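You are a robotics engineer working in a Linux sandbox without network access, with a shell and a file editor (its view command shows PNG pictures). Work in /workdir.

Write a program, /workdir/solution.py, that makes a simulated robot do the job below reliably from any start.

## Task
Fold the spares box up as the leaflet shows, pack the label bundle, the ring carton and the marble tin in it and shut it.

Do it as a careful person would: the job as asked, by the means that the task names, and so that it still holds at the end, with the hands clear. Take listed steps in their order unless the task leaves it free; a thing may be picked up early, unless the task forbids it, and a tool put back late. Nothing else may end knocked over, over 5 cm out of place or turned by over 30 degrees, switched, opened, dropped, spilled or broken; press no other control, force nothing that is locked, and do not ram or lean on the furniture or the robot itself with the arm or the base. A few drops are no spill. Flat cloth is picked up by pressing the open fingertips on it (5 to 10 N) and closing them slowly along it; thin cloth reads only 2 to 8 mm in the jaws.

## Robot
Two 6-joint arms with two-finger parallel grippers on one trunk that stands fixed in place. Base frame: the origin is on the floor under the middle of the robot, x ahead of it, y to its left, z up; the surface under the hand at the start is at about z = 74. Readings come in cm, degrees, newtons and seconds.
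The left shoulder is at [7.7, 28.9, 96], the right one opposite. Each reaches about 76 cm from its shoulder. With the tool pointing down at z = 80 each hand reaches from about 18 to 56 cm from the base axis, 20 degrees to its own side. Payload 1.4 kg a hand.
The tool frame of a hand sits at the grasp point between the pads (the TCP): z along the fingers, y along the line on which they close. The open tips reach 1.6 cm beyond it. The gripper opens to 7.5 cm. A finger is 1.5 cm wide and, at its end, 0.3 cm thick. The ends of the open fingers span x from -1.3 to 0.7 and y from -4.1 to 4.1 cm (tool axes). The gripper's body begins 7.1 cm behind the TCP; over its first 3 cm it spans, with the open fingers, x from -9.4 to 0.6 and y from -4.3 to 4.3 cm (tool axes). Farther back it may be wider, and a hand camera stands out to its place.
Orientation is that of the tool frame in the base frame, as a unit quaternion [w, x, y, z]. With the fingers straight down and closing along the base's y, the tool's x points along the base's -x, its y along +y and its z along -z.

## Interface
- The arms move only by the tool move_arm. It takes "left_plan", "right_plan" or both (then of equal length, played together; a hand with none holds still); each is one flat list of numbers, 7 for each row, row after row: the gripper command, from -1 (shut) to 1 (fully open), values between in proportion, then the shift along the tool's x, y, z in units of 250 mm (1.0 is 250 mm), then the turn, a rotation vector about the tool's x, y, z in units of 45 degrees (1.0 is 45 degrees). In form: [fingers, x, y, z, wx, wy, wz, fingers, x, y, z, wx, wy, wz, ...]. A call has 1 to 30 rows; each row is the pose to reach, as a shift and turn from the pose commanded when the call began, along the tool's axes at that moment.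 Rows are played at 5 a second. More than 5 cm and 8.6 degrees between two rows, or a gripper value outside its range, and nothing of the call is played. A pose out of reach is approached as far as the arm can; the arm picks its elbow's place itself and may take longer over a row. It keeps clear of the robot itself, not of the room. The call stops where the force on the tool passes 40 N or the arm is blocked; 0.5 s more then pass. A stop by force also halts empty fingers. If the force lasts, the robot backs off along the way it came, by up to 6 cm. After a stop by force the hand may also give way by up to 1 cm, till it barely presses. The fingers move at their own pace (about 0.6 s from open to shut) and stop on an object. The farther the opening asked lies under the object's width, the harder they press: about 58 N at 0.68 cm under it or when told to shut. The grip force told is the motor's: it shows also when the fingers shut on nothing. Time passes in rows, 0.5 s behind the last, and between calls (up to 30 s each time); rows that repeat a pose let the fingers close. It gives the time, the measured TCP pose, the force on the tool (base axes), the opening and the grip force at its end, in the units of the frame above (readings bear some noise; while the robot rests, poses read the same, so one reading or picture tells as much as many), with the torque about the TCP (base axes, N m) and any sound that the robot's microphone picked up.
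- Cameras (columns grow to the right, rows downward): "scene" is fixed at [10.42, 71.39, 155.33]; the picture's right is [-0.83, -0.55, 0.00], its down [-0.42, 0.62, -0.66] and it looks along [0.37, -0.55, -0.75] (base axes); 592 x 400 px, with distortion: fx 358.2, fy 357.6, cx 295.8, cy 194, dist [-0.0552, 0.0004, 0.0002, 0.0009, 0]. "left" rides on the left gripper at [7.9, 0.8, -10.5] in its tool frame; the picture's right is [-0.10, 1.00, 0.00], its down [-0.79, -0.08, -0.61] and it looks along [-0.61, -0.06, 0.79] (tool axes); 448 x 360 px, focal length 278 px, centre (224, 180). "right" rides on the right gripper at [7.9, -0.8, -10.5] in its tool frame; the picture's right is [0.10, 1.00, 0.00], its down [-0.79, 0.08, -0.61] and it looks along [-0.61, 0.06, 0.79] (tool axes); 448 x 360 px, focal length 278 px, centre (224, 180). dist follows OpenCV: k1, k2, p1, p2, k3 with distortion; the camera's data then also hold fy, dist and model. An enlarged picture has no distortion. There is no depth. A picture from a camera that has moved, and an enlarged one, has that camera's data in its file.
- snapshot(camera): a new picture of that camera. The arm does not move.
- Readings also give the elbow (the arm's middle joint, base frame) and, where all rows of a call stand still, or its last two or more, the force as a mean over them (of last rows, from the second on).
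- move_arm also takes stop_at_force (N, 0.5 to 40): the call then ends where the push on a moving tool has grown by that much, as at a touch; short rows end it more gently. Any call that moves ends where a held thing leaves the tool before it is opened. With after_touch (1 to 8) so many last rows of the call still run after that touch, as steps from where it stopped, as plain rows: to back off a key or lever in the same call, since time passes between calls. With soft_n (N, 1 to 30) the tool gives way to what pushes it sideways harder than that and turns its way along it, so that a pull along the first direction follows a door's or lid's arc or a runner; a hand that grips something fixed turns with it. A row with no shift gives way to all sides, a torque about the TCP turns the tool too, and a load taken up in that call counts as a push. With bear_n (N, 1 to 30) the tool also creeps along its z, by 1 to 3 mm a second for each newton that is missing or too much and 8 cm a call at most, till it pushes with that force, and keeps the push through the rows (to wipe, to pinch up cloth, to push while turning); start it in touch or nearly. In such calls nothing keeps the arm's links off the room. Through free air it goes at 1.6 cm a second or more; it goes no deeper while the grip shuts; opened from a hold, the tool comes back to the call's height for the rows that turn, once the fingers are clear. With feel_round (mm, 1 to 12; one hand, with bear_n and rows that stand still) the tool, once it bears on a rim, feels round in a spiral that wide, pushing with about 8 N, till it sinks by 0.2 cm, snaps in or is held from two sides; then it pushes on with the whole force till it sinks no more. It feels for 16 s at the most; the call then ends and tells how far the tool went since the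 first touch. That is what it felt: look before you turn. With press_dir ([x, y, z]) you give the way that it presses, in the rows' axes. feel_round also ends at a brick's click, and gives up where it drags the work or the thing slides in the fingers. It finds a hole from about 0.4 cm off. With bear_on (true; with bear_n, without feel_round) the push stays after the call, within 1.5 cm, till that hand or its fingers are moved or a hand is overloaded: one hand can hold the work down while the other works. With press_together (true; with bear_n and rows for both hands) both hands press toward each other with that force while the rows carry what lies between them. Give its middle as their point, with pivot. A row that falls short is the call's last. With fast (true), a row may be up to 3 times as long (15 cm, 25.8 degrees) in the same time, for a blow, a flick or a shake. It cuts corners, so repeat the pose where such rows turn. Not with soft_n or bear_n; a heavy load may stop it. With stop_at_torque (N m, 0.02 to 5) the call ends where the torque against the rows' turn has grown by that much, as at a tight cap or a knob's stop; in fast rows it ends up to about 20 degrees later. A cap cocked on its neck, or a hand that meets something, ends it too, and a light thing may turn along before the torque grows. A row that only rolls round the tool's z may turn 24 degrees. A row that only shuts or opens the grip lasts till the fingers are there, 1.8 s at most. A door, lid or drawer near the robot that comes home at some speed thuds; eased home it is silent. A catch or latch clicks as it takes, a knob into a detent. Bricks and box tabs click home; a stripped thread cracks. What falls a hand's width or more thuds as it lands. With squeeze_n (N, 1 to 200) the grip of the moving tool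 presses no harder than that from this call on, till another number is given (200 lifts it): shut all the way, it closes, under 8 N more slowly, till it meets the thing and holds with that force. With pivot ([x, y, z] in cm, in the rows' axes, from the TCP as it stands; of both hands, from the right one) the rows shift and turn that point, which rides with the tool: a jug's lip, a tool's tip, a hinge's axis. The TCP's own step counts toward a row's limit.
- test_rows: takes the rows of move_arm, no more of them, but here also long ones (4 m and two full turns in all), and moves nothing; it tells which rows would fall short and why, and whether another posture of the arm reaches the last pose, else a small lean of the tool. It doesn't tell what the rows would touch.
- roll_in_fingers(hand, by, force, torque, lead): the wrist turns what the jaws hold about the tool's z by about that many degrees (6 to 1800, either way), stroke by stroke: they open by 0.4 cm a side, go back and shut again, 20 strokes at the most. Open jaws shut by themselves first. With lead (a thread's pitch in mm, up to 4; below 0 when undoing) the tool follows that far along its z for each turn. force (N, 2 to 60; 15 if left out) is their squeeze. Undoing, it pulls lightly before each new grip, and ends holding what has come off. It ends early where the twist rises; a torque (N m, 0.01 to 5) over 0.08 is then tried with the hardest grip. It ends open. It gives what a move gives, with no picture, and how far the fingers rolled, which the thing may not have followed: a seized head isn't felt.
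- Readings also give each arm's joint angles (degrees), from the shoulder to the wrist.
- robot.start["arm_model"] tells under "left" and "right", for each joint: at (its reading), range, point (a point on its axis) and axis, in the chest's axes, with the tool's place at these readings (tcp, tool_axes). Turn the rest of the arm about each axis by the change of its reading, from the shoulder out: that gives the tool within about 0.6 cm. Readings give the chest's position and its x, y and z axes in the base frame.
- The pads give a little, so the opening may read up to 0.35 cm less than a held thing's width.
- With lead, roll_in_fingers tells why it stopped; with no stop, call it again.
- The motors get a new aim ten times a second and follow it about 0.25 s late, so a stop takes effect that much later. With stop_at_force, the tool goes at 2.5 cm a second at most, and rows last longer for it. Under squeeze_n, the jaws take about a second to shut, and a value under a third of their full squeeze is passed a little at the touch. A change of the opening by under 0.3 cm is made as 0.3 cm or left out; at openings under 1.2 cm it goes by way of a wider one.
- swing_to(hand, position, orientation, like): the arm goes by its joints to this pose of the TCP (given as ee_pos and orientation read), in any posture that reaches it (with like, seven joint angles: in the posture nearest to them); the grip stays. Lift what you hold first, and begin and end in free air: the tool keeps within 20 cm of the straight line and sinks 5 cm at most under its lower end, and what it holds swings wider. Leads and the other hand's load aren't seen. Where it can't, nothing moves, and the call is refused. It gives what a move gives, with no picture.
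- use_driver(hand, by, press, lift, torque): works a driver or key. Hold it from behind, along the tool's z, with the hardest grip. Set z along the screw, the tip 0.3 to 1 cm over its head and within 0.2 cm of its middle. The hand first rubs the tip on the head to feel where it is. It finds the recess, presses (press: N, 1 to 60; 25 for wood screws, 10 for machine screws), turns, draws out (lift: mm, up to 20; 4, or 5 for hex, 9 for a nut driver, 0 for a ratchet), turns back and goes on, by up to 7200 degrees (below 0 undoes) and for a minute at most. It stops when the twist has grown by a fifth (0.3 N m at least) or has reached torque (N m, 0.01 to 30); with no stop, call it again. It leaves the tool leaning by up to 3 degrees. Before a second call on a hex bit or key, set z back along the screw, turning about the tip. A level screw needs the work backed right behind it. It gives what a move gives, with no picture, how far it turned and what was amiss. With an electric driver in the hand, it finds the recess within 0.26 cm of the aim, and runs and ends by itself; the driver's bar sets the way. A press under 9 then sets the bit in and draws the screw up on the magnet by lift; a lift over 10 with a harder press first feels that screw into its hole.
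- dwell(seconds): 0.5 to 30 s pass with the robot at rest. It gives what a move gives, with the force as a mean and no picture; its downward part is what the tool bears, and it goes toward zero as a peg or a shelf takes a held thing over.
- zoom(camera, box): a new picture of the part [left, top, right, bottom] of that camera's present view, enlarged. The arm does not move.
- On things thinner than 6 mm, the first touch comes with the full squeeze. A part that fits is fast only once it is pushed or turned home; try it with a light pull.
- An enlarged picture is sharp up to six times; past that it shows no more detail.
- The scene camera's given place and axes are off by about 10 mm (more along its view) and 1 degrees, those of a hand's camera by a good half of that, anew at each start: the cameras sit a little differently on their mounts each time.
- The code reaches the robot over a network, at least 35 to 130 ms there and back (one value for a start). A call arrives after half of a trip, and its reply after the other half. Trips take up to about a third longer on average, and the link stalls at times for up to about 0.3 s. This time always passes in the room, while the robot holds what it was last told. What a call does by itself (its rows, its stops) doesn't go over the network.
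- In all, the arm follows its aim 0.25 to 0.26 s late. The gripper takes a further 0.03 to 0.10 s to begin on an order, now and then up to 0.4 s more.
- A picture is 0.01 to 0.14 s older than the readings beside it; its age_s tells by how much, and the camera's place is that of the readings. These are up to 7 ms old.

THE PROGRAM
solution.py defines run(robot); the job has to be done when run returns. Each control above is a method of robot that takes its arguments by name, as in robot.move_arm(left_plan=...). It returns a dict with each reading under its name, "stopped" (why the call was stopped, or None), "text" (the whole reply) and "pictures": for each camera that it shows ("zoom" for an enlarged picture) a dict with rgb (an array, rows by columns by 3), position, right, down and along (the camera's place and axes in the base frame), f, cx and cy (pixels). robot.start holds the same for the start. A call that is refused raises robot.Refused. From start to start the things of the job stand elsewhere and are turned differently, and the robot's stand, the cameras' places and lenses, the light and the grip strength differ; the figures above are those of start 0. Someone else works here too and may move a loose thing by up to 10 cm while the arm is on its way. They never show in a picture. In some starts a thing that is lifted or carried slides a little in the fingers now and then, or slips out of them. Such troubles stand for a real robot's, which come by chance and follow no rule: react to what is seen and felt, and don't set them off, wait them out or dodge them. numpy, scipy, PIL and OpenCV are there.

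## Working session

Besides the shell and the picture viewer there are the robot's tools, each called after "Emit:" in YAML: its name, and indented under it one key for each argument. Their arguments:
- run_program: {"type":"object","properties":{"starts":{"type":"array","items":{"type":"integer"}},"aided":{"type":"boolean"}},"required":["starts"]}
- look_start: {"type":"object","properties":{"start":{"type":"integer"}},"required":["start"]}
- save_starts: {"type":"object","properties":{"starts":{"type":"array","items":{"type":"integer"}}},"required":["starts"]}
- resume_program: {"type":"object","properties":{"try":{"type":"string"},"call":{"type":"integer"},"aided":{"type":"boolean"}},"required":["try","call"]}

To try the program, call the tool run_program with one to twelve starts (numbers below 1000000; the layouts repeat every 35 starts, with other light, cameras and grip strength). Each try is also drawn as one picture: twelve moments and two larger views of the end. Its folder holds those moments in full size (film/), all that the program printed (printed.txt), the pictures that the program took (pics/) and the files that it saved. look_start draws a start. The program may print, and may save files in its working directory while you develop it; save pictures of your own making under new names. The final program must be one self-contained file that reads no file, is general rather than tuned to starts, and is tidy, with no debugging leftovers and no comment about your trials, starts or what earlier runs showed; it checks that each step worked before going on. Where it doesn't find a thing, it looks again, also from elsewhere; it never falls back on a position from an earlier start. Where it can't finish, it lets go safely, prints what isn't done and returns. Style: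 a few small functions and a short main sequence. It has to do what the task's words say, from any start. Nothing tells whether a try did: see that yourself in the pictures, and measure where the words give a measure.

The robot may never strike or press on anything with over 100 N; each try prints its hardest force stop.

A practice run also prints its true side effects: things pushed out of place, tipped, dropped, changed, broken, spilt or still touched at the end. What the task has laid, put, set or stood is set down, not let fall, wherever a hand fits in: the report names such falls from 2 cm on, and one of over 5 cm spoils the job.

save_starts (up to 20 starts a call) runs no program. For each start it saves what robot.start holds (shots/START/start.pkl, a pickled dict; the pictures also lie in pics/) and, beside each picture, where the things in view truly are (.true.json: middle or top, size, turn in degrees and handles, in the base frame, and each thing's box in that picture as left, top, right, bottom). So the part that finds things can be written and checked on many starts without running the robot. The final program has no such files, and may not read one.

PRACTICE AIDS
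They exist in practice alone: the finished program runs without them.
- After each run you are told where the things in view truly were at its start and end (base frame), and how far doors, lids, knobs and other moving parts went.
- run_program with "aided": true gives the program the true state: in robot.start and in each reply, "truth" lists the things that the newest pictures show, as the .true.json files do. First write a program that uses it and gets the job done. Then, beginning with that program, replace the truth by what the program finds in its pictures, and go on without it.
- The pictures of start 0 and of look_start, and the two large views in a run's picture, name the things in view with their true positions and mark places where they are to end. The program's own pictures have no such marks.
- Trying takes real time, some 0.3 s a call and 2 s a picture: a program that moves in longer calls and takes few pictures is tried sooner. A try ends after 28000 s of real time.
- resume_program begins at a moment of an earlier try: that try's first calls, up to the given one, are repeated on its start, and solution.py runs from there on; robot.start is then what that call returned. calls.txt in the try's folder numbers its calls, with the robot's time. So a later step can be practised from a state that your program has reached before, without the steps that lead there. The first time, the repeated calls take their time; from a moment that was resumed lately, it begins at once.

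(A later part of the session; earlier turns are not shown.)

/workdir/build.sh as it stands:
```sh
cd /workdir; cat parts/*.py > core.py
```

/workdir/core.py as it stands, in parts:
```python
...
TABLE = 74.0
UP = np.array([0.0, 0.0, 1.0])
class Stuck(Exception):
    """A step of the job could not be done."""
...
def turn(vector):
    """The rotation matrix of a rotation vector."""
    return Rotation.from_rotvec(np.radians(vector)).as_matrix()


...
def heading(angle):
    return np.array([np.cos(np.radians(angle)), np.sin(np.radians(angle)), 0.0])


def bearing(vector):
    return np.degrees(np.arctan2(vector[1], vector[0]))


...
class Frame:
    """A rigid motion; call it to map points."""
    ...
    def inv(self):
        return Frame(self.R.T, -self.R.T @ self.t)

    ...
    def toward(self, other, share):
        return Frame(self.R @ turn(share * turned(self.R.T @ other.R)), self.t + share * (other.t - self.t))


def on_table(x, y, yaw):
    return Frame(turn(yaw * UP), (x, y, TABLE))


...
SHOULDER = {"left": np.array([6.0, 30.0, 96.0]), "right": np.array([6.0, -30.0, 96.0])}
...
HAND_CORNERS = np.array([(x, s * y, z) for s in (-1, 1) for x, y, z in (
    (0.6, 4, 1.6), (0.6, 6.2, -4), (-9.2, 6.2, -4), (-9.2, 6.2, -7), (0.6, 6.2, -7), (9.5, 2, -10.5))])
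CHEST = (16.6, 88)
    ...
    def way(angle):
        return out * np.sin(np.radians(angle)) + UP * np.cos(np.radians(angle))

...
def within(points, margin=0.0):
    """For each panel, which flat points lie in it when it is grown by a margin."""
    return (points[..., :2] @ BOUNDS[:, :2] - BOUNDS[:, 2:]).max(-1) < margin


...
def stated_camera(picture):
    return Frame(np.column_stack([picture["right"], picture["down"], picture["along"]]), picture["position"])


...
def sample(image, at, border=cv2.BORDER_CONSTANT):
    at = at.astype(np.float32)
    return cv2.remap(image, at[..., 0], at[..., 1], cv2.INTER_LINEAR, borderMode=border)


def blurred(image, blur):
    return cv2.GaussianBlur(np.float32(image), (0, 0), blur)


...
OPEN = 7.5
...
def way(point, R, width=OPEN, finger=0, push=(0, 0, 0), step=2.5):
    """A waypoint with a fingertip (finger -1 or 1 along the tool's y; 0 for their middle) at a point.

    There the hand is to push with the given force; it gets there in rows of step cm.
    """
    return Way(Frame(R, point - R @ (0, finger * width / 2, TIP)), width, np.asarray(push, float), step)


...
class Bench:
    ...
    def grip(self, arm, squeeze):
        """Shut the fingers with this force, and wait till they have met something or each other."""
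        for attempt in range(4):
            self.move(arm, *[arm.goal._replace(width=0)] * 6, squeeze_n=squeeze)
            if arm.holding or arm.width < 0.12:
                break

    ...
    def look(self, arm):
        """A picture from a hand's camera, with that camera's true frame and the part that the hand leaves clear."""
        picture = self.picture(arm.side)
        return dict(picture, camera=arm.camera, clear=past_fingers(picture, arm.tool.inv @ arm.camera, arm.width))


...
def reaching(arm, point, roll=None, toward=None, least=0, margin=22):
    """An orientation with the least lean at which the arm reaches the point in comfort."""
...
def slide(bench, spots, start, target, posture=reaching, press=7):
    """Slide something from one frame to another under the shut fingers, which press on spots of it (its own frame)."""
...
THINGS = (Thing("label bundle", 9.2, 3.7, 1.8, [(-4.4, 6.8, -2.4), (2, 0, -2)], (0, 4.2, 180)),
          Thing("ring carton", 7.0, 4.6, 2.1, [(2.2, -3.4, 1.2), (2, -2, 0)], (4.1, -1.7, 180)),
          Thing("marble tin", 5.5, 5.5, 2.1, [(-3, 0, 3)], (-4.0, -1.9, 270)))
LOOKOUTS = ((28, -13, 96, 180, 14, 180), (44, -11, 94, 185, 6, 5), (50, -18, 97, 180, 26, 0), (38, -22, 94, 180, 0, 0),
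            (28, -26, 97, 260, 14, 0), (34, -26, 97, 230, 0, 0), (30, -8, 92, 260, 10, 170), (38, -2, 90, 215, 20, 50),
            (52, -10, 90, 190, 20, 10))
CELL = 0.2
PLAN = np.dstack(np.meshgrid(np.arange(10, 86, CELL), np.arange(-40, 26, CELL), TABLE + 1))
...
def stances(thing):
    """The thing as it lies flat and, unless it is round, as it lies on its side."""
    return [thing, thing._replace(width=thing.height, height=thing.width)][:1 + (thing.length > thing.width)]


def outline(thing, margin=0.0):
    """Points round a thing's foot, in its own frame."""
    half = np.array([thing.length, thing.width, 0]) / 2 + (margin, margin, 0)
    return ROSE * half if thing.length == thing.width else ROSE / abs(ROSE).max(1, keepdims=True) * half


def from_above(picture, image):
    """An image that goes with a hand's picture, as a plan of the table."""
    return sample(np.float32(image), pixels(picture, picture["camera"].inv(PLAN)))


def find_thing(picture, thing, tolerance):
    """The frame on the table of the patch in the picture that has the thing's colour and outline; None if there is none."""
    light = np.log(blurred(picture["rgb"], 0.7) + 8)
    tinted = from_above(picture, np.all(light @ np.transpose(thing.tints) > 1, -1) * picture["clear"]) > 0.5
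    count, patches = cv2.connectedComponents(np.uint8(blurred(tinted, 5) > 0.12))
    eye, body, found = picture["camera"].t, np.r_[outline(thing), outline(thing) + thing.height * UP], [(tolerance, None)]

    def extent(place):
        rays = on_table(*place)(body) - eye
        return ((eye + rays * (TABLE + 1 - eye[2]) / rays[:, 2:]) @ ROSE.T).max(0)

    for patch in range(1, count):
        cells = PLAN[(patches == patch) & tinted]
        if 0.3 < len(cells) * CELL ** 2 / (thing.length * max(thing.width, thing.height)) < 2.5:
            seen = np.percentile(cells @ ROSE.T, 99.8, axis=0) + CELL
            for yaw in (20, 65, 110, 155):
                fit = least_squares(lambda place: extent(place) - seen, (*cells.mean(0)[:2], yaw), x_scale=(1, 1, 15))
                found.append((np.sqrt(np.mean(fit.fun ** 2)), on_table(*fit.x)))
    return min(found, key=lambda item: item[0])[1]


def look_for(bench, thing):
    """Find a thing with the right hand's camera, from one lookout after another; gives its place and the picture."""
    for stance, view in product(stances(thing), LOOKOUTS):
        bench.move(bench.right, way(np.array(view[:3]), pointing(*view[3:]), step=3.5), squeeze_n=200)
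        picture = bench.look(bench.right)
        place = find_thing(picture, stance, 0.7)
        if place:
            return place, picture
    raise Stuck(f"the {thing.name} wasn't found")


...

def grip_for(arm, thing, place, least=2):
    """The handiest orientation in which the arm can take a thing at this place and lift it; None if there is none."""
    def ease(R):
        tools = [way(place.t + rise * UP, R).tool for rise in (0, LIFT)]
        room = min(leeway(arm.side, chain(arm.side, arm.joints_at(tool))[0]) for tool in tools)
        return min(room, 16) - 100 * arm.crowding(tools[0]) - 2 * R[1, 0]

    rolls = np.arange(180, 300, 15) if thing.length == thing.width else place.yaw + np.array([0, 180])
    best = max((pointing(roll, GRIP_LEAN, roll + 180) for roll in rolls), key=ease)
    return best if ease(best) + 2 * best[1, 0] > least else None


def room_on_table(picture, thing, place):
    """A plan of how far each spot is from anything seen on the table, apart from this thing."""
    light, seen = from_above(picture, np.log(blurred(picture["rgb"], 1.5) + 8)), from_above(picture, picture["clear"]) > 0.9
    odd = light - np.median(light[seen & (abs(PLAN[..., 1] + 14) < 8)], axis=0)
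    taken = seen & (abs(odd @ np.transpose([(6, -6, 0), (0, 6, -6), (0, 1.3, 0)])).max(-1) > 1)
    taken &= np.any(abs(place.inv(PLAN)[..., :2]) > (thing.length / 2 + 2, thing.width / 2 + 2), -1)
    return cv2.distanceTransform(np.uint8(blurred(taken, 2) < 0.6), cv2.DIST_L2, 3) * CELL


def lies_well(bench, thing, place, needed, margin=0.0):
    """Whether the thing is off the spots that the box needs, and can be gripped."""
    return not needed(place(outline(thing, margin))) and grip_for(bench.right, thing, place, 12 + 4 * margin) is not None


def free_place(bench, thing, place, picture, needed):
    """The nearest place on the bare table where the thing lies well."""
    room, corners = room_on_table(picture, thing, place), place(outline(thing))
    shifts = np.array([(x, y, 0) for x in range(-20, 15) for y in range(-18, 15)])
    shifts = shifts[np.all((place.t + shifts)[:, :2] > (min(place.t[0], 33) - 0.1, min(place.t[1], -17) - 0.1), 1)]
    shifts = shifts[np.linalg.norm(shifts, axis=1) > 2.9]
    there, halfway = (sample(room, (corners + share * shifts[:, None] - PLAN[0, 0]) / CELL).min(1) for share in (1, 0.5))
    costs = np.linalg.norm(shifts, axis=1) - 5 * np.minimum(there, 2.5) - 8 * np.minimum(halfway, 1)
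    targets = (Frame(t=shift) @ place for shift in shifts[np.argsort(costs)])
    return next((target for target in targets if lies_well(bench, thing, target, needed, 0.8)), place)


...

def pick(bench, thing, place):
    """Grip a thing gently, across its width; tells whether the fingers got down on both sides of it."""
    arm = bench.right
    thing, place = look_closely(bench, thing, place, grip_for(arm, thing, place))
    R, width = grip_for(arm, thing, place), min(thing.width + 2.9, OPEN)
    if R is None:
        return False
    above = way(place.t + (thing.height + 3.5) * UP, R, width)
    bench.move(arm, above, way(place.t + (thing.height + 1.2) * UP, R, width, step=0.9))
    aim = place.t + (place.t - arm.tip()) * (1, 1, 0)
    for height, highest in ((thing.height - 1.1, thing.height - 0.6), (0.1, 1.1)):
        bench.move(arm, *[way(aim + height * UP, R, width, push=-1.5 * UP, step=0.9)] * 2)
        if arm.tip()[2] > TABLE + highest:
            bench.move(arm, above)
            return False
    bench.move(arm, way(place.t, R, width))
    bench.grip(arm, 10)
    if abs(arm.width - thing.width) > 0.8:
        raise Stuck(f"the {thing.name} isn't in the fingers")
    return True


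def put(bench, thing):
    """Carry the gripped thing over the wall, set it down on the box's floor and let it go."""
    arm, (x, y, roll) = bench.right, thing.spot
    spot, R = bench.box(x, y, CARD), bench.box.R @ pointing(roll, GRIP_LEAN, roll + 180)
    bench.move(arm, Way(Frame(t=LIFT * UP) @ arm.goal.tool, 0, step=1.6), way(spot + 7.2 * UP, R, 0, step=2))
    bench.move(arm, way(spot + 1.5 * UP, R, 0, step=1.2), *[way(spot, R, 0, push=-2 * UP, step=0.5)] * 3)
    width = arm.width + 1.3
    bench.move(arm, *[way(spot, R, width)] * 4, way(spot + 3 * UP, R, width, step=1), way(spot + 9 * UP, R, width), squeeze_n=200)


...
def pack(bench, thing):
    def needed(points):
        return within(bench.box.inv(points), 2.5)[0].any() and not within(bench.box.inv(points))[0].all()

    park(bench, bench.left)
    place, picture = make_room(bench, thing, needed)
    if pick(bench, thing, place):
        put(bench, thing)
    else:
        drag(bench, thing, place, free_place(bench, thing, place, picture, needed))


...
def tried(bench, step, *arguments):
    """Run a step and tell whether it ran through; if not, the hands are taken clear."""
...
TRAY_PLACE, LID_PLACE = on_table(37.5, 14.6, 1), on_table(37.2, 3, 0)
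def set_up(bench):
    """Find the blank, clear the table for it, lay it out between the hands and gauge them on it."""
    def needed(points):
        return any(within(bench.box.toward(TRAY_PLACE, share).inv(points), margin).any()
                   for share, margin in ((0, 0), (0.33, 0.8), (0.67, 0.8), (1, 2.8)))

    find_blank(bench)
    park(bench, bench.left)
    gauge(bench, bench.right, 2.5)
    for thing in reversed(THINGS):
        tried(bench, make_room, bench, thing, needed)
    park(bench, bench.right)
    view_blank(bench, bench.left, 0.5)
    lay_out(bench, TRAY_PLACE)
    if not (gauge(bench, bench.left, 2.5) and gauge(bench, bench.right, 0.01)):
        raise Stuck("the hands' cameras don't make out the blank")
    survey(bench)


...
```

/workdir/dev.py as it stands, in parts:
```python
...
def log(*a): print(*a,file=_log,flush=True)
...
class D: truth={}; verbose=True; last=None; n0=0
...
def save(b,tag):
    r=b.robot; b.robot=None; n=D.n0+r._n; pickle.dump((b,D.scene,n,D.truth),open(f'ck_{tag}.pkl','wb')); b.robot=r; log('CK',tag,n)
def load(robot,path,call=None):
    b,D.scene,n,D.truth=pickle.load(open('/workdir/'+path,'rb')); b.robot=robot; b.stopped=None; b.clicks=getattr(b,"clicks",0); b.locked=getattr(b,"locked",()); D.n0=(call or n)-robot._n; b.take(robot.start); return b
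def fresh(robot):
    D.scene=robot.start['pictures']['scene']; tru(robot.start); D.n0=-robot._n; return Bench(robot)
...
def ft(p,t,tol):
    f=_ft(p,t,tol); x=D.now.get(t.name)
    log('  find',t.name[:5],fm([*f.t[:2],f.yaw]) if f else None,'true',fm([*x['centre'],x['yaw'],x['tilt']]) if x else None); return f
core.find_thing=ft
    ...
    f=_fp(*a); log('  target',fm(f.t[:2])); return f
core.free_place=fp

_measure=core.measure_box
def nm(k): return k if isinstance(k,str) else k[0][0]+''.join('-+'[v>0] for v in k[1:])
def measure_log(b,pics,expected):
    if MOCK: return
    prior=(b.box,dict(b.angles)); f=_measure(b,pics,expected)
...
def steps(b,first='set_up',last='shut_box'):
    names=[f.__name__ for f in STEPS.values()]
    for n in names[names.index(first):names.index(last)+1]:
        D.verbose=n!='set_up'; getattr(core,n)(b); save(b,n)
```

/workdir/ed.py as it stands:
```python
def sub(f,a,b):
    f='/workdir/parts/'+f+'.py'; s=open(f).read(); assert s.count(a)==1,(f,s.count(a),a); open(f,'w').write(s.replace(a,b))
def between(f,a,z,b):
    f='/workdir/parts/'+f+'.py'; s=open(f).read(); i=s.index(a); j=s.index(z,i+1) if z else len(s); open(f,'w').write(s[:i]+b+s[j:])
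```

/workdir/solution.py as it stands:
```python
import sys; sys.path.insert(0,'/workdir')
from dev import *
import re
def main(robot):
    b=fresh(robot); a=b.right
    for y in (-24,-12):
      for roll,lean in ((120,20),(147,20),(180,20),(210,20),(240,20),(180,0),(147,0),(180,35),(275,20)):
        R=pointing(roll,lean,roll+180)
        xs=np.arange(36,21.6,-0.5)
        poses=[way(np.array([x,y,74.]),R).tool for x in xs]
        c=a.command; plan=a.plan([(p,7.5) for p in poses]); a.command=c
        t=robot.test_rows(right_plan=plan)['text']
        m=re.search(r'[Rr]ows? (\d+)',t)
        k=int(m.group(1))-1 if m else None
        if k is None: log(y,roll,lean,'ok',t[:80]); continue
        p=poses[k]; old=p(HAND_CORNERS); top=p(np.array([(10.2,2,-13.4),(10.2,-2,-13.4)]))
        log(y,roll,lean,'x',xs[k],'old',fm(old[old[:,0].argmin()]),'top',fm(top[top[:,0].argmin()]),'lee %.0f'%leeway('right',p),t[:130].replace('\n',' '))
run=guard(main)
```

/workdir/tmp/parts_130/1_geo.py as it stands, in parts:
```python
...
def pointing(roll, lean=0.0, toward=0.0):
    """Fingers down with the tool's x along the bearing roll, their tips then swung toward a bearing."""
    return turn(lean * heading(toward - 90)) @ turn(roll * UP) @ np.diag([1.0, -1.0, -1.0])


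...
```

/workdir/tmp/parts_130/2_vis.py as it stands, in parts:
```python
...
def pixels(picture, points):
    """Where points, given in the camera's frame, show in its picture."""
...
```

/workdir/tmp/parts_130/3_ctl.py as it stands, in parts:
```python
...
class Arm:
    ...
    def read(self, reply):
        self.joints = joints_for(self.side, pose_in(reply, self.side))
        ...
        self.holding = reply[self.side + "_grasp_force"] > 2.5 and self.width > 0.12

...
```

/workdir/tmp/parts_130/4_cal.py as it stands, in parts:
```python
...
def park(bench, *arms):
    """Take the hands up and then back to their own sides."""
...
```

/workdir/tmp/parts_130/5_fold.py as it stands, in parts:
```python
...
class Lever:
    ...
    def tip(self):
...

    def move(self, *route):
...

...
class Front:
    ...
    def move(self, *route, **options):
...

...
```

```bash
cd /workdir; cat > t59.py <<'EOF'
import pickle,sys,numpy as np,cv2,core
from core import *
L=pickle.load(open('tmp/layouts.pkl','rb'))
b=pickle.load(open('runs/128_start8/ck_fold_lid.pkl','rb'))[0]
def layout(s):
    g=lambda n:[t for t in L[s] if t['name']==n]
    if not all(g(t.name) for t in THINGS): return None
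    f=lambda t:on_table(*t['centre'][:2],t['yaw'])
    sp=sorted(t['centre'][:2] for t in g('spindle gear'))
    X,Y=(np.array(g('big gear')[0]['centre'][:2])+(9.5,8)) if g('big gear') else sp[0] if sp else (44,-38.5)
    return f(g('spares box')[0]),[f(g(t.name)[0]) for t in THINGS],(X,Y)
def gears(X,Y): return [(X,Y,2.3),(X+8.5,Y,2.3),(X-9.5,Y-8,4.2),(X+1.5,Y-9,2.7),(X+15.5,Y-10,3)]
def mask(t,p): 
    q=abs(p.inv(PLAN)[...,:2]); return np.hypot(*q.transpose(2,0,1))<t.length/2 if t.length==t.width else np.all(q<(t.length/2,t.width/2),-1)
def dist(m): return cv2.distanceTransform(np.uint8(~m),cv2.DIST_L2,3)*CELL
def clear(room,t,p): return sample(room,(p(outline(t))-PLAN[0,0])/CELL).min()
def free_new(bench,thing,place,room,needed,w=(8,10)):
    shifts=np.array([(x,y,0) for x in range(-26,15) for y in range(-18,18)])
    shifts=shifts[np.all((place.t+shifts)[:,:2]>(min(place.t[0],33)-0.1,min(place.t[1],-17)-0.1),1)]
    shifts=shifts[np.linalg.norm(shifts,axis=1)>2.9]
    gaps=[sample(room,(place(outline(thing))+share*shifts[:,None]-PLAN[0,0])/CELL).min(1) for share in (0.25,0.5,0.75,1)]
    costs=np.linalg.norm(shifts,axis=1)-w[0]*np.minimum(gaps[-1],3)-w[1]*np.minimum(np.min(gaps,0),1.5)
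    targets=(Frame(t=shift)@place for shift in shifts[np.argsort(costs)])
    return next((t for t in targets if lies_well(bench,thing,t,needed,0.8)),place)
def sim(box,P,G,late,new,order=(2,1,0)):
    P=list(P); gm=np.any([np.hypot(PLAN[...,0]-x,PLAN[...,1]-y)<r for x,y,r in gears(*G)],0); gd=dist(gm); out=[]; worst=[9,9]
    def n1(points): return any(within(box.toward(TRAY_PLACE,share).inv(points),m).any() for share,m in ((0,0),(0.33,0.8),(0.67,0.8),(1,2.8)))
    def n2(points): return within(LID_PLACE.inv(points),2.5)[0].any()
    def go(k,needed,others,extra,tag):
        om=np.any([mask(THINGS[j],P[j]) for j in others]+[np.zeros_like(gm)],0); room=dist(gm|om|extra)
        core.room_on_table=lambda *a:room
        T=free_new(b,THINGS[k],P[k],room,needed) if new else free_place(b,THINGS[k],P[k],None,needed)
        path=[P[k].toward(T,s) for s in np.linspace(0.2,1,9)]
        g,o=min(clear(gd,THINGS[k],p) for p in path),min(clear(dist(om),THINGS[k],p) for p in path) if others else 9
        worst[0]=min(worst[0],g); worst[1]=min(worst[1],o)
        out.append('%s%s(%.0f,%.0f)>(%.0f,%.0f)g%.1f o%.1f'%(tag,'bct'[k],*P[k].t[:2],*T.t[:2],min(g,9),min(o,9))); P[k]=T
    for k in order:
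        if n1(P[k](outline(THINGS[k]))) or (not late and not lies_well(b,THINGS[k],P[k],n1)): go(k,n1,[j for j in range(3) if j!=k],within(box.inv(PLAN)).any(1) if False else np.zeros_like(gm),'')
    bm=np.all(abs(LID_PLACE.inv(PLAN)[...,:2])<(10.2,7.9),-1)
    for k in range(3):
        if not lies_well(b,THINGS[k],P[k],n2): go(k,n2,list(range(k+1,3)),bm,'P')
    return worst,out
if __name__=='__main__':
  for s in range(30):
    x=layout(s)
    if not x: continue
    for late,new in ((0,0),(0,1),(1,1)):
        w,o=sim(*x,late,new)
        if w[0]<2.4 or w[1]<1 or s==23: print(s,late,new,*o)
EOF
time python3 t59.py
```

```text
3 0 0 c(44,-6)>(37,-12)g5.3 o0.6
3 0 1 c(44,-6)>(36,-12)g5.1 o0.9
3 1 1 c(44,-6)>(36,-12)g5.1 o0.9
8 0 0 t(33,-7)>(33,-11)g9.0 o9.0 c(60,-9)>(55,-11)g6.4 o0.5 b(49,-8)>(47,-14)g3.3 o0.8
8 0 1 t(33,-7)>(33,-11)g9.0 o9.0 c(60,-9)>(55,-16)g1.6 o1.0 b(49,-8)>(42,-14)g2.8 o1.7
9 0 0 b(61,-11)>(56,-15)g6.2 o0.0
9 0 1 b(61,-11)>(56,-13)g8.1 o0.0
10 0 0 t(22,-13)>(25,-13)g5.3 o9.0 c(54,4)>(57,-12)g9.0 o0.0 b(49,-8)>(48,-12)g1.6 o1.9
10 0 1 t(22,-13)>(25,-13)g5.3 o9.0 c(54,4)>(57,-13)g9.0 o0.0 b(49,-8)>(49,-10)g3.0 o1.7
10 1 1 c(54,4)>(57,-13)g9.0 o0.0 b(49,-8)>(49,-10)g3.0 o1.7 Pt(22,-13)>(25,-13)g5.3 o9.0
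18 0 0 c(63,-6)>(46,-12)g4.9 o0.0 b(52,-9)>(52,-12)g4.2 o1.8
18 0 1 c(63,-6)>(46,-13)g3.9 o0.0 b(52,-9)>(52,-12)g4.2 o2.1
21 0 0 t(27,-10)>(30,-12)g7.7 o0.6 b(28,-17)>(32,-17)g2.6 o0.7
21 0 1 t(27,-10)>(37,-12)g6.9 o1.1 b(28,-17)>(32,-17)g2.6 o0.5
21 1 1 t(27,-10)>(37,-12)g6.9 o1.1 Pb(28,-17)>(32,-17)g2.6 o0.5
23 0 0 t(41,-0)>(41,-12)g5.6 o5.3 c(53,-3)>(54,-9)g3.9 o6.1 b(69,-7)>(58,-17)g0.0 o0.0
23 0 1 t(41,-0)>(41,-12)g5.6 o5.3 c(53,-3)>(54,-9)g3.9 o6.1 b(69,-7)>(51,-13)g0.4 o0.0
23 1 1 t(41,-0)>(41,-12)g5.6 o5.3 c(53,-3)>(54,-9)g3.9 o6.1 Pb(69,-7)>(51,-13)g0.4 o0.0
real	0m27.081s
user	0m24.740s
sys	0m0.592s
```

```bash
cd /workdir; cat > t60.py <<'EOF'
from t59 import *
def sdist(m): return dist(m)-dist(~m)
def best(thing,place,room,needed,bias,w=(6,10)):
    shifts=np.array([(x,y,0) for x in range(-30,15) for y in range(-18,18)])
    shifts=shifts[np.all((place.t+shifts)[:,:2]>(min(place.t[0],33)-0.1,min(place.t[1],-17)-0.1),1)]
    shifts=shifts[np.linalg.norm(shifts,axis=1)>2.9]
    gaps=[sample(room,(place(outline(thing))+share*shifts[:,None]-PLAN[0,0])/CELL).min(1) for share in (0.2,0.4,0.6,0.8,1)]
    tight=w[0]*np.maximum(3-gaps[-1],0)+w[1]*np.maximum(1.5-np.min(gaps,0),0)
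    costs=np.linalg.norm(shifts,axis=1)+tight+bias*shifts[:,0]
    for k in np.argsort(costs):
        T=Frame(t=shifts[k])@place
        if lies_well(b,thing,T,needed,0.8): return tight[k],T
    return 99,place
def sim2(box,P,G,mode,bias):
    P=list(P); gm=np.any([np.hypot(PLAN[...,0]-x,PLAN[...,1]-y)<r for x,y,r in gears(*G)],0); gd=sdist(gm); out=[]; worst=[9,9]
    def n1(points): return any(within(box.toward(TRAY_PLACE,share).inv(points),m).any() for share,m in ((0,0),(0.33,0.8),(0.67,0.8),(1,2.8)))
    for r in range(3):
        todo=[k for k in (2,1,0) if not lies_well(b,THINGS[k],P[k],n1)]
        if not todo: break
        oms={k:np.any([mask(THINGS[j],P[j]) for j in range(3) if j!=k],0) for k in todo}
        f=lambda k:best(THINGS[k],P[k],sdist(gm|oms[k]),n1,bias*any(P[j].t[0]>P[k].t[0] for j in todo))
        if mode=='fixed': k=todo[0]
        elif mode=='near': k=min(todo,key=lambda k:P[k].t[0])
        else: k=min(todo,key=lambda k:f(k)[0])
        T=f(k)[1]; path=[P[k].toward(T,s) for s in np.linspace(0.2,1,9)]
        g,o=min(clear(gd,THINGS[k],p) for p in path),min(clear(sdist(oms[k]),THINGS[k],p) for p in path)
        worst=[min(worst[0],g),min(worst[1],o)]
        out.append('%s(%.0f,%.0f)>(%.0f,%.0f)g%.1f o%.1f'%('bct'[k],*P[k].t[:2],*T.t[:2],min(g,9),min(o,9))); P[k]=T
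    return worst,out
if __name__=='__main__':
  for s in range(30):
    x=layout(s)
    if not x: continue
    for mode,bias in (('near',0),('near',1.1),('greedy',1.1)):
        w,o=sim2(*x,mode,bias)
        if w[0]<2.4 or w[1]<0.8 or s==23: print(s,mode,bias,*o)
EOF
time python3 t60.py
```

```text
8 near 0 t(33,-7)>(33,-11)g9.0 o9.0 b(49,-8)>(52,-12)g4.4 o3.2 c(60,-9)>(44,-12)g5.4 o-1.8
9 near 0 b(61,-11)>(56,-16)g5.2 o-1.5
9 near 1.1 b(61,-11)>(56,-16)g5.2 o-1.5
9 greedy 1.1 b(61,-11)>(56,-16)g5.2 o-1.5
10 near 0 t(22,-13)>(25,-13)g5.3 o9.0 b(49,-8)>(49,-10)g3.0 o5.2 c(54,4)>(57,-11)g9.0 o-0.6
10 near 1.1 t(22,-13)>(23,-16)g3.7 o9.0 b(49,-8)>(49,-10)g3.0 o5.2 c(54,4)>(57,-11)g9.0 o-0.6
10 greedy 1.1 t(22,-13)>(23,-16)g3.7 o9.0 b(49,-8)>(49,-10)g3.0 o5.2 c(54,4)>(57,-11)g9.0 o-0.6
18 near 0 b(52,-9)>(52,-12)g4.2 o7.2 c(63,-6)>(45,-14)g2.9 o-1.8
21 near 0 t(27,-10)>(37,-12)g6.9 o1.1 b(28,-17)>(32,-17)g2.6 o0.5
21 near 1.1 t(27,-10)>(30,-12)g7.7 o0.6 b(28,-17)>(32,-17)g2.6 o0.7
23 near 0 t(41,-0)>(41,-12)g5.6 o5.3 c(53,-3)>(54,-9)g3.9 o6.1 b(69,-7)>(56,-17)g-1.6 o-1.2
23 near 1.1 t(41,-0)>(34,-12)g9.0 o6.6 c(53,-3)>(52,-11)g3.2 o6.8 b(69,-7)>(42,-14)g-0.5 o-2.1
23 greedy 1.1 t(41,-0)>(34,-12)g9.0 o6.6 c(53,-3)>(52,-11)g3.2 o6.8 b(69,-7)>(42,-14)g-0.5 o-2.1
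real	0m44.646s
user	0m41.978s
sys	0m0.562s
```

```bash
cd /workdir; python3 - <<'EOF'
s=open('t60.py').read()
s=s.replace("        else: k=min(todo,key=lambda k:f(k)[0])","        elif mode=='far': k=max(todo,key=lambda k:P[k].t[0])\n        else: k=min(todo,key=lambda k:f(k)[0])")
s=s.replace("(('near',0),('near',1.1),('greedy',1.1))","(('far',0),('near',3),('fixed',3))").replace("min(place.t[0],33)","min(place.t[0],31)")
open('t60.py','w').write(s)
EOF
time python3 t60.py
```

```text
8 far 0 c(60,-9)>(55,-16)g1.6 o1.0 b(49,-8)>(41,-14)g3.1 o1.9 t(33,-7)>(32,-11)g9.0 o3.3
8 fixed 3 t(33,-7)>(32,-11)g9.0 o9.0 c(60,-9)>(55,-16)g1.6 o1.0 b(49,-8)>(41,-14)g3.1 o1.9
9 far 0 b(61,-11)>(56,-16)g5.2 o-1.5
9 near 3 b(61,-11)>(56,-16)g5.2 o-1.5
9 fixed 3 b(61,-11)>(56,-16)g5.2 o-1.5
10 far 0 c(54,4)>(57,-11)g9.0 o-1.1 b(49,-8)>(48,-12)g1.6 o1.5 t(22,-13)>(25,-13)g5.3 o9.0
10 near 3 t(22,-13)>(23,-16)g3.7 o9.0 b(49,-8)>(32,-12)g1.6 o1.7 c(54,4)>(54,-7)g9.0 o9.0
10 fixed 3 t(22,-13)>(23,-16)g3.7 o9.0 c(54,4)>(57,-11)g9.0 o-1.1 b(49,-8)>(48,-12)g1.6 o1.5
18 far 0 c(63,-6)>(46,-14)g3.0 o-1.7 b(52,-9)>(52,-12)g4.2 o2.4
18 fixed 3 c(63,-6)>(46,-14)g3.0 o-1.7 b(52,-9)>(52,-12)g4.2 o2.4
21 near 3 t(27,-10)>(30,-12)g7.7 o0.6 b(28,-17)>(32,-17)g2.6 o0.7
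21 fixed 3 t(27,-10)>(30,-12)g7.7 o0.6 b(28,-17)>(32,-17)g2.6 o0.7
23 far 0 b(69,-7)>(56,-11)g1.2 o-0.4 c(53,-3)>(33,-13)g5.8 o0.8 t(41,-0)>(43,-12)g4.2 o3.4
23 near 3 t(41,-0)>(32,-12)g9.0 o7.0 c(53,-3)>(40,-16)g2.2 o3.0 b(69,-7)>(55,-10)g2.2 o9.0
23 fixed 3 t(41,-0)>(32,-12)g9.0 o7.0 c(53,-3)>(40,-16)g2.2 o3.0 b(69,-7)>(55,-10)g2.2 o9.0
real	0m29.276s
user	0m28.388s
sys	0m0.582s
```

```bash
cd /workdir; cat t57.py; grep -n "def past_fingers" -A14 parts/2_vis.py; grep -n "def sample" -A6 parts/2_vis.py; grep -n "def blurred" -A3 parts/2_vis.py; cat mock.py | head -60
```

```text
import pickle,numpy as np,sys,cv2,itertools
from core import *
b=pickle.load(open('runs/128_start7/ck_fold_lid.pkl','rb'))[0]; a=b.right; pic=pickle.load(open('shots/7/start.pkl','rb'))['pictures']['right']
clear=past_fingers(pic,a.mount,7.5); clear[:4]=0; clear[:,:4]=0; clear[:,-4:]=0
X,Y=np.meshgrid(np.arange(18,76,2),np.arange(-34,10,2)); C=np.dstack([X,Y,X*0+75]).reshape(-1,3)
def cover(v):
    T=way(np.array(v[:3]),pointing(*v[3:])).tool; cam=T@a.mount
    P=cam.inv(C[:,None]+ROSE*4); at=pixels(pic,P)
    return ((sample(clear,at)>.9)&(P[...,2]>5)).all(1)&(np.linalg.norm(C-cam.t,axis=1)<52),leeway('right',T),a.crowding(T)
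def show(L):
    n=sum(cover(v)[0].astype(int) for v in L).reshape(X.shape)
    for y,r in zip(Y[:,0],n): print('%4d'%y,''.join(map(str,r)).replace('0','.'))
    return n.ravel()
if __name__=='__main__':
  n=show(LOOKOUTS); L=list(LOOKOUTS); W=(C[:,1]>-31)&(C[:,1]<5)&(C[:,0]>19)&(C[:,0]<73)
  for k in range(3):
    best=[]
    for v in itertools.product((24,28,34,42,50),(-26,-18,-10,-2),(92,97),(160,180,200,230,260),(0,14,26),(180,130,0)):
        if v[4]==0 and v[5]!=0: continue
        c,l,cr=cover(v)
        if l>8 and cr<.1: best.append(((c*W*np.where(n==0,1,np.where(n==1,.15,0))).sum(),v,l))
    s,v,l=max(best); print(s,v,l); L.append(v); n=n+cover(v)[0]
  show(L)
140:def past_fingers(picture, mount, width):
141-    """Where a hand's picture isn't taken up by the hand itself."""
142-    clear = np.ones(picture["rgb"].shape[:2], np.float32)
143-    clear[int(0.75 * len(clear)):] = 0
144-    for s in (-1, 1):
145-        corners = pixels(picture, mount.inv((FINGER_HULL + (0, width / 2, 0)) * (1, s, 1)))
146-        cv2.fillConvexPoly(clear, cv2.convexHull(np.int32(corners)), 0)
147-    return cv2.erode(clear, np.ones((11, 11)))
148-
149-
150-def slopes(light, usable, blur, floor):
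151-    """The direction in which the brightness grows, weakened where it hardly changes."""
152-    slope = np.dstack(np.gradient(blurred(light, blur)))
153-    return (slope * (usable / (np.linalg.norm(slope, axis=-1) + floor))[..., None]).astype(np.float32)
154-
115:def sample(image, at, border=cv2.BORDER_CONSTANT):
116-    at = at.astype(np.float32)
117-    return cv2.remap(image, at[..., 0], at[..., 1], cv2.INTER_LINEAR, borderMode=border)
118-
119-
120-def blurred(image, blur):
121-    return cv2.GaussianBlur(np.float32(image), (0, 0), blur)
120:def blurred(image, blur):
121-    return cv2.GaussianBlur(np.float32(image), (0, 0), blur)
122-
123-
"""kinematic stand-in for the robot: checks reach, row sizes, hand-hand, hand-chest and hand-table clearance"""
import sys,pickle,json,os,glob,importlib.util,numpy as np
from scipy.spatial.transform import Rotation as Rot
sys.path.insert(0,'/workdir')
from kin import *; import coll
class Refused(Exception): pass
class Mock:
    Refused=Refused
    def __init__(s,n,start=None):
        s.start=start or pickle.load(open(f'/workdir/shots/{n}/start.pkl','rb')); s.pics=pickle.load(open(f'/workdir/shots/{n}/start.pkl','rb'))['pictures']
        T={}
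        for f in glob.glob(f'/workdir/shots/{n}/pics/*.true.json'):
            t=json.load(open(f)); T.update({x['name']:x for x in (t if isinstance(t,list) else t['things'])})
        s.start['truth']=list(T.values()); s._n=0; s.P={}; s.w={}
        for h in BASE:
            q=s.start[h+'_orientation']; s.P[h]=(np.array(s.start[h+'_ee_pos']),Rot.from_quat([*q[1:],q[0]]).as_matrix()); s.w[h]=s.start[h+'_gripper_width']
    def reply(s):
        r={k:v for k,v in s.start.items()}; r['text']=''; r['stopped']=None
        for h in BASE:
            q=Rot.from_matrix(s.P[h][1]).as_quat(); r[h+'_ee_pos']=list(s.P[h][0]); r[h+'_orientation']=[q[3],*q[:3]]; r[h+'_gripper_width']=s.w[h]
        return r
    def move_arm(s,left_plan=None,right_plan=None,**kw):
        s._n+=1; pl={h:np.reshape(v,(-1,7)) for h,v in (('left',left_plan),('right',right_plan)) if v is not None}
        P0=dict(s.P); bad={}
        def note(k,v,*a):
            if k not in bad or v<bad[k][0]: bad[k]=(round(float(v),1),*a)
        n=len(next(iter(pl.values())))
        for i in range(n):
            for h,v in pl.items():
                p0,R0=P0[h]; p=p0+R0@v[i,1:4]*25; R=R0@Rot.from_rotvec(v[i,4:]*np.pi/4).as_matrix()
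                if np.linalg.norm(p-s.P[h][0])>5.001 or np.degrees(Rot.from_matrix(s.P[h][1].T@R).magnitude())>8.6: note('STEP '+h,-1,i)
                s.P[h]=(p,R); s.w[h]=(v[i,0]+1)*3.75
                m=margin(h,p,R)
                if m<2: note('limit '+h,m,i,np.round(p,0),None if ik(h,p,R) is None else ik(h,p,R).round())
            if i%2 and i<n-1: continue
            A={h:coll.parts(h,*s.P[h],s.w[h]) for h in BASE}
            d=coll.dist(A['left'],A['right'],bool(os.environ.get('FF')))
            if d[0]<float(os.environ.get("GAP",1.2)): note('hands',d[0],i,*d[1:])
            for h in pl:
                for k,X in A[h].items():
                    if k[0]!='f' or k=='fore':
                        if X[:,2].min()<75.5 and not os.environ.get("FF"): note('table '+h,X[:,2].min()-74,i,k)
                    Y=X[(abs(X[:,1])<42)&(X[:,2]>83)&(X[:,2]<93)]
                    if len(Y) and Y[:,0].min()<16.2 and k!='fore': note('chest '+h,Y[:,0].min(),i,k,Y[Y[:,0].argmin()].round())
        for k,v in bad.items(): print('call',s._n,k,*v)
        return s.reply()
    def snapshot(s,camera): s._n+=1; r=s.reply(); r['pictures']={camera:s.pics[camera]}; return r
    def zoom(s,camera,box): return s.snapshot(camera)
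    def dwell(s,seconds): s._n+=1; return s.reply()
if __name__=='__main__':
    os.makedirs('/workdir/tmp',exist_ok=True); os.chdir('/workdir/tmp')
    for n in sys.argv[1:]:
        sp=importlib.util.spec_from_file_location('solution','/workdir/solution.py'); m=importlib.util.module_from_spec(sp); sp.loader.exec_module(m)
        r=Mock(int(n)); m.run(r); print('start',n,'calls',r._n)
```

```bash
cd /workdir; cat > t61.py <<'EOF'
from t57 import *
def cov(v):
    T=way(np.array(v[:3]),pointing(*v[3:])).tool; cam=T@a.mount
    P=cam.inv(C); return (sample(clear,pixels(pic,P)[None])[0]>.9)&(P[...,2]>5)
rows=[]
for L in (LOOKOUTS[:2],LOOKOUTS[:3],LOOKOUTS[:4]):
    n=sum(cov(v).astype(int) for v in L).reshape(X.shape); rows.append([''.join(map(str,r)).replace('0','.') for r in n])
print('     x=18..74')
for k,y in enumerate(Y[:,0]): print('%4d'%y,*[r[k] for r in rows],sep='  ')
EOF
python3 t61.py
```

```text
     x=18..74
 -34  .111111111111....111111111111  .111111111111....111222222222  .111111112222111.111222222222
 -32  .11111111111..11111111111111.  .11111111111..111111222222221  .1111111222211211111222222221
 -30  .1111111111...111111111111...  .1111111111...111111222222111  .1111111222111211111333333222
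 -28  .111111111....11111111111....  .111111111....111111222221111  .1111111221111222222333332222
 -26  .11111111....11111111111.....  .11111111....1111111222211111  .1111111211112222222333322222
 -24  .1111111.....1111111111......  .1111111.....1111111222111111  .1111111111112222222333222221
 -22  .1111111.....11111111........  .1111111.....1111112211111111  .1111111111112222223322222221
 -20  .1111111111112222211.........  .1111111111112222212111111111  .1111111222223333323222222221
 -18  .1111111111112222211.........  .1111111111112222212111111111  .1111111222223333323222222221
 -16  .1111111111122222211111111111  .1111111111122222212222222222  .1111111222233333323333333332
 -14  .1111111111122222211111111111  .1111111111122222212222222222  .1111111222233333323333333332
 -12  11111111111122222211111111111  11111111111122222212222222222  11111112222233322213333333332
 -10  11111111111122222211111111111  11111111111122222212222222222  11111112222233322212222223332
  -8  11111111111122222211111111111  11111111111122222212222222222  11111112222233332212222222222
  -6  11111111111222222211111111111  11111111111222222212222222222  11111112222333333212222222222
  -4  11111111111222222211111111111  11111111111222222222222222222  11111112222333333322222222222
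  -2  11111111...111111211111111111  11111111...111111222222222222  11111112111222222322222222222
   0  11111111...111111111111111111  11111111...111111122222222222  11111111.11222222232222222222
   2  111111111..11111111.....11111  111111111..111111121111122222  111111111.1222222232111122222
   4  1111111111111111111.........1  11111111111111111121111111112  11111111111122222232211111112
   6  11111111112111111111.........  11111111112111111112111111111  11111111112112222223221111111
   8  111111111121111111111........  11111111112111111111111111111  11111111112111122222222111111
```

```bash
cd /workdir; cat ed.py; grep -n "def let_go" -A12 parts/5_fold.py; grep -n "def aside" -A10 parts/5_fold.py; python3 - <<'EOF'
from ed import *
sub('1_geo','(0.6, 6.2, -7), (9.5, 2, -10.5))])','(0.6, 6.2, -7), (9.5, 2, -10.5), (9.9, 1.8, -12.9))])')
between('7_pack','def look_for(','def grip_for(','''def look_from(bench, view):
    bench.move(bench.right, way(np.array(view[:3]), pointing(*view[3:]), step=3.5), squeeze_n=200)
    return bench.look(bench.right)


def look_for(bench, thing):
    """Find a thing with the right hand's camera, from one lookout after another."""
    for stance, view in product(stances(thing), LOOKOUTS):
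        place = find_thing(look_from(bench, view), stance, 0.7)
        if place:
            return place
    raise Stuck(f"the {thing.name} wasn't found")


def look_closely(bench, thing, place, R):
    """Hang the open hand over a thing, tilted if the light glares on it; gives its stance and its exact place."""
    for tilt in (0, 20, -15):
        tilted = R @ turn((0, tilt, 0))
        bench.move(bench.right, way(place.t + 3 * UP - 8 * tilted[:, 2], tilted, step=3))
        picture = bench.look(bench.right)
        for stance in stances(thing):
            seen = find_thing(picture, stance, 0.55)
            if seen and np.linalg.norm(seen.t - place.t) < 4:
                return stance, seen
    raise Stuck(f"the {thing.name} isn't where it was seen")


''')
between('7_pack','def room_on_table(','def lies_well(','''def room_on_table(bench, thing, place):
    """A plan of how far each spot is from anything on the table but this thing; below 0 where no bare table is seen."""
    bare = np.all(abs(place.inv(PLAN)[..., :2]) < (thing.length / 2 + 1.5, thing.width / 2 + 1.5), -1)
    for view in LOOKOUTS[:4]:
        picture = look_from(bench, view)
        light, seen = from_above(picture, np.log(blurred(picture["rgb"], 1.5) + 8)), from_above(picture, picture["clear"]) > 0.9
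        odd = light - np.median(light[seen & (abs(PLAN[..., 1] + 14) < 8)], axis=0)
        bare |= seen & (abs(odd @ np.transpose([(6, -6, 0), (0, 6, -6), (0, 1.3, 0)])).max(-1) < 1)
    bare = np.uint8(blurred(bare, 2) > 0.4)
    return (cv2.distanceTransform(bare, cv2.DIST_L2, 3) - cv2.distanceTransform(1 - bare, cv2.DIST_L2, 3)) * CELL


''')
between('7_pack','def free_place(','def pick(','''def free_place(bench, thing, place, needed, pull):
    """A place where the thing lies well, by a short and clear way; with pull, rather one near the robot."""
    room, corners = room_on_table(bench, thing, place), place(outline(thing))
    shifts = np.array([(x, y, 0) for x in range(-26, 15) for y in range(-18, 15)])
    shifts = shifts[np.all((place.t + shifts)[:, :2] > (min(place.t[0], 32) - 0.1, min(place.t[1], -17) - 0.1), 1)]
    shifts = shifts[np.linalg.norm(shifts, axis=1) > 2.9]
    gaps = [sample(room, (corners + share * shifts[:, None] - PLAN[0, 0]) / CELL).min(1) for share in (0.2, 0.4, 0.6, 0.8, 1)]
    costs = np.linalg.norm(shifts, axis=1) - 6 * np.minimum(gaps[-1], 3) - 10 * np.minimum(np.min(gaps, 0), 1.5) + 3 * pull * shifts[:, 0]
    targets = (Frame(t=shift) @ place for shift in shifts[np.argsort(costs)])
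    return next((target for target in targets if lies_well(bench, thing, target, needed, 0.8)), place)


def drag(bench, thing, place, needed, pull=False):
    """Draw a thing to a free place under the shut fingers."""
    def posture(arm, point):
        return turn((0, np.interp(point[0], (22, 29), (20, 0)), 0)) @ reaching(arm, point, 275, margin=12)

    target = free_place(bench, thing, place, needed, pull)
    thing, place = look_closely(bench, thing, place, posture(bench.right, place.t + 2 * UP))
    spot = place.R.T @ heading(bearing(place.t - SHOULDER["right"])) * 0.9 + thing.height * UP
    slide(bench, {bench.right: spot}, place, Frame(place.R, target.t), posture, 5)


def make_room(bench, thing, needed, pull=False):
    """Draw a thing to where it lies well, unless it does already; gives its place."""
    for attempt in range(4):
        place = look_for(bench, thing)
        if lies_well(bench, thing, place, needed):
            return place
        drag(bench, thing, place, needed, pull)
    raise Stuck(f"the {thing.name} couldn't be drawn clear")


def clear_table(bench, needed):
    """Make all three things lie well: the nearest first, and so that room is left for those farther out."""
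    places = {}
    for thing in THINGS:
        with suppress(Stuck):
            places[thing.name] = look_for(bench, thing)
    waiting = [thing for thing in THINGS if thing.name in places and not lies_well(bench, thing, places[thing.name], needed)]
    waiting.sort(key=lambda thing: places[thing.name].t[0])
    for thing in waiting:
        tried(bench, make_room, bench, thing, needed, thing is not waiting[-1])
    return not waiting


''')
between('7_pack','def pick(','def put(','''def pick(bench, thing, place):
    """Grip a thing gently, across its width."""
    arm = bench.right
    thing, place = look_closely(bench, thing, place, grip_for(arm, thing, place))
    R, width = grip_for(arm, thing, place), min(thing.width + 2.9, OPEN)
    if R is None:
        raise Stuck(f"the {thing.name} can't be gripped where it lies")
    bench.move(arm, way(place.t + (thing.height + 3.5) * UP, R, width), way(place.t + (thing.height + 1.2) * UP, R, width, step=0.9))
    aim = place.t + (place.t - arm.tip()) * (1, 1, 0)
    for height, highest in ((thing.height - 1.1, thing.height - 0.6), (0.1, 1.1)):
        bench.move(arm, *[way(aim + height * UP, R, width, push=-1.5 * UP, step=0.9)] * 2)
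        if arm.tip()[2] > TABLE + highest:
            raise Stuck(f"the fingers don't get down beside the {thing.name}")
    bench.move(arm, way(place.t, R, width))
    bench.grip(arm, 10)
    if abs(arm.width - thing.width) > 0.8:
        raise Stuck(f"the {thing.name} isn't in the fingers")


''')
sub('7_pack','''    place, picture = make_room(bench, thing, needed)
    if pick(bench, thing, place):
        put(bench, thing)
    else:
        drag(bench, thing, place, free_place(bench, thing, place, picture, needed))
''','''    place = make_room(bench, thing, needed)
    if tried(bench, pick, bench, thing, place):
        put(bench, thing)
    elif np.linalg.norm(look_for(bench, thing).t - place.t) < 1.5:
        drag(bench, thing, place, needed)
''')
sub('8_job','''    for thing in reversed(THINGS):
        tried(bench, make_room, bench, thing, needed)
''','''    for attempt in range(2):
        if clear_table(bench, needed):
            break
''')
sub('7_pack',"        if 0.3 < len(cells) * CELL ** 2 / (thing.length * max(thing.width, thing.height)) < 2.5:","        if 0.3 < len(cells) * CELL ** 2 / (thing.length * max(thing.width, thing.height)) < 2.5:")
EOF
sh build.sh; cat > t62.py <<'EOF'
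import json,cv2,numpy as np,sys
from core import *
for f in ('130_start24/pics/497_right','130_start24/pics/508_right','130_start24/pics/036_right','130_start24/pics/486_right'):
    p=json.load(open(f'runs/{f}.json')); p['rgb']=cv2.imread(f'runs/{f}.png')[...,::-1]; p['camera']=stated_camera(p); p['clear']=np.ones(p['rgb'].shape[:2],np.float32)
    t=THINGS[2]; light=np.log(blurred(p['rgb'],0.7)+8); tinted=from_above(p,np.all(light@np.transpose(t.tints)>1,-1)*p['clear'])>0.5
    n,patches=cv2.connectedComponents(np.uint8(blurred(tinted,5)>0.12))
    print(f,[(round(((patches==k)&tinted).sum()*CELL**2/30.25,2),round((patches==k).sum()*CELL**2/30.25,2),PLAN[(patches==k)].mean(0)[:2].round(1).tolist()) for k in range(1,n)],find_thing(p,t,0.55))
EOF
python3 t62.py
```

```text
def sub(f,a,b):
    f='/workdir/parts/'+f+'.py'; s=open(f).read(); assert s.count(a)==1,(f,s.count(a),a); open(f,'w').write(s.replace(a,b))
def between(f,a,z,b):
    f='/workdir/parts/'+f+'.py'; s=open(f).read(); i=s.index(a); j=s.index(z,i+1) if z else len(s); open(f,'w').write(s[:i]+b+s[j:])
35:def let_go(bench, *arms, height=7.5):
36-    """Ease the hands' push, take them straight up to a height over the table, and then aside; one that holds the box down goes last."""
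37-    routes = {}
38-    for arm in arms:
39-        if arm.goal.width < min(arm.width - 0.1, 1):
40-            bench.release(arm)
41-        here, goal = arm.tool, arm.goal
42-        above = Way(Frame(t=max(0, TABLE + height - arm.tip()[2]) * UP) @ here, goal.width, np.zeros(3), 1.5)
43-        route = [*[Way(here, goal.width, goal.push * share, 1) for share in (0.6, 0.3, 0)], above, aside(bench, arm, above)]
44-        routes[arm] = [goal] * 4 + route if goal.push[2] < -9 and len(arms) > 1 else route
45-    count = max(map(len, routes.values()))
46-    bench.move_both({arm: (route + route[-1:] * 4)[:count] for arm, route in routes.items()}, in_step=True)
47-
22:def aside(bench, arm, goal):
23-    """A waypoint like goal, but on the arm's own side of the box, out of the other hand's way."""
24-    x, y, z = goal.tool.t
25-    y = max(y, bench.box.t[1] + 14) if arm.side == "left" else min(y, bench.box.t[1] - 17)
26-    place = np.array([np.clip(x, 30, 44), y, max(z, TABLE + 11)])
27-    swing = bearing(place - SHOULDER[arm.side]) - bearing(goal.tool.t - SHOULDER[arm.side])
28-    return Way(Frame(turn(swing * UP) @ goal.tool.R, place), goal.width, np.zeros(3), 3)
29-
30-
31-def come_in(bench, arm, *route, **options):
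32-    bench.move(arm, aside(bench, arm, route[0]), *route, **options)
130_start24/pics/497_right [(np.float64(0.26), np.float64(0.92), [22.0, -12.7])] None
130_start24/pics/508_right [(np.float64(0.25), np.float64(0.9), [22.2, -12.6])] None
130_start24/pics/036_right [(np.float64(0.87), np.float64(1.75), [22.7, -11.7])] <core.Frame object at 0x7f90b94769f0>
130_start24/pics/486_right [(np.float64(0.24), np.float64(0.87), [22.2, -12.7])] None
```

```bash
cd /workdir; python3 - <<'EOF'
from ed import *
sub('7_pack',"        if 0.3 < len(cells)","        if 0.2 < len(cells)")
s=open('dev.py').read()
s=s.replace("core.free_place=fp\n","""core.free_place=fp
_room=core.room_on_table
def room(b,t,p):
    r=_room(b,t,p); np.save('room_%03d.npy'%(D.n0+b.robot._n),np.float16(r)); return r
core.room_on_table=room
""")
s=s.replace("    log('  find',t.name[:5],","    if f or D.verbose: log('  find',t.name[:5],")
open('dev.py','w').write(s)
EOF
sh build.sh; python3 t62.py; cat > e8.py <<'EOF'
import sys; sys.path.insert(0,'/workdir')
from dev import *
@guard
def run(robot):
    b=fresh(robot); steps(b,'set_up','set_up'); park(b,b.left,b.right)
EOF
cp e8.py solution.py
```

```text
130_start24/pics/497_right [(np.float64(0.26), np.float64(0.92), [22.0, -12.7])] <core.Frame object at 0x7f840e76a9f0>
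130_start24/pics/508_right [(np.float64(0.25), np.float64(0.9), [22.2, -12.6])] <core.Frame object at 0x7f840e76aff0>
130_start24/pics/036_right [(np.float64(0.87), np.float64(1.75), [22.7, -11.7])] <core.Frame object at 0x7f840e76ac90>
130_start24/pics/486_right [(np.float64(0.24), np.float64(0.87), [22.2, -12.7])] <core.Frame object at 0x7f840e76a270>
```

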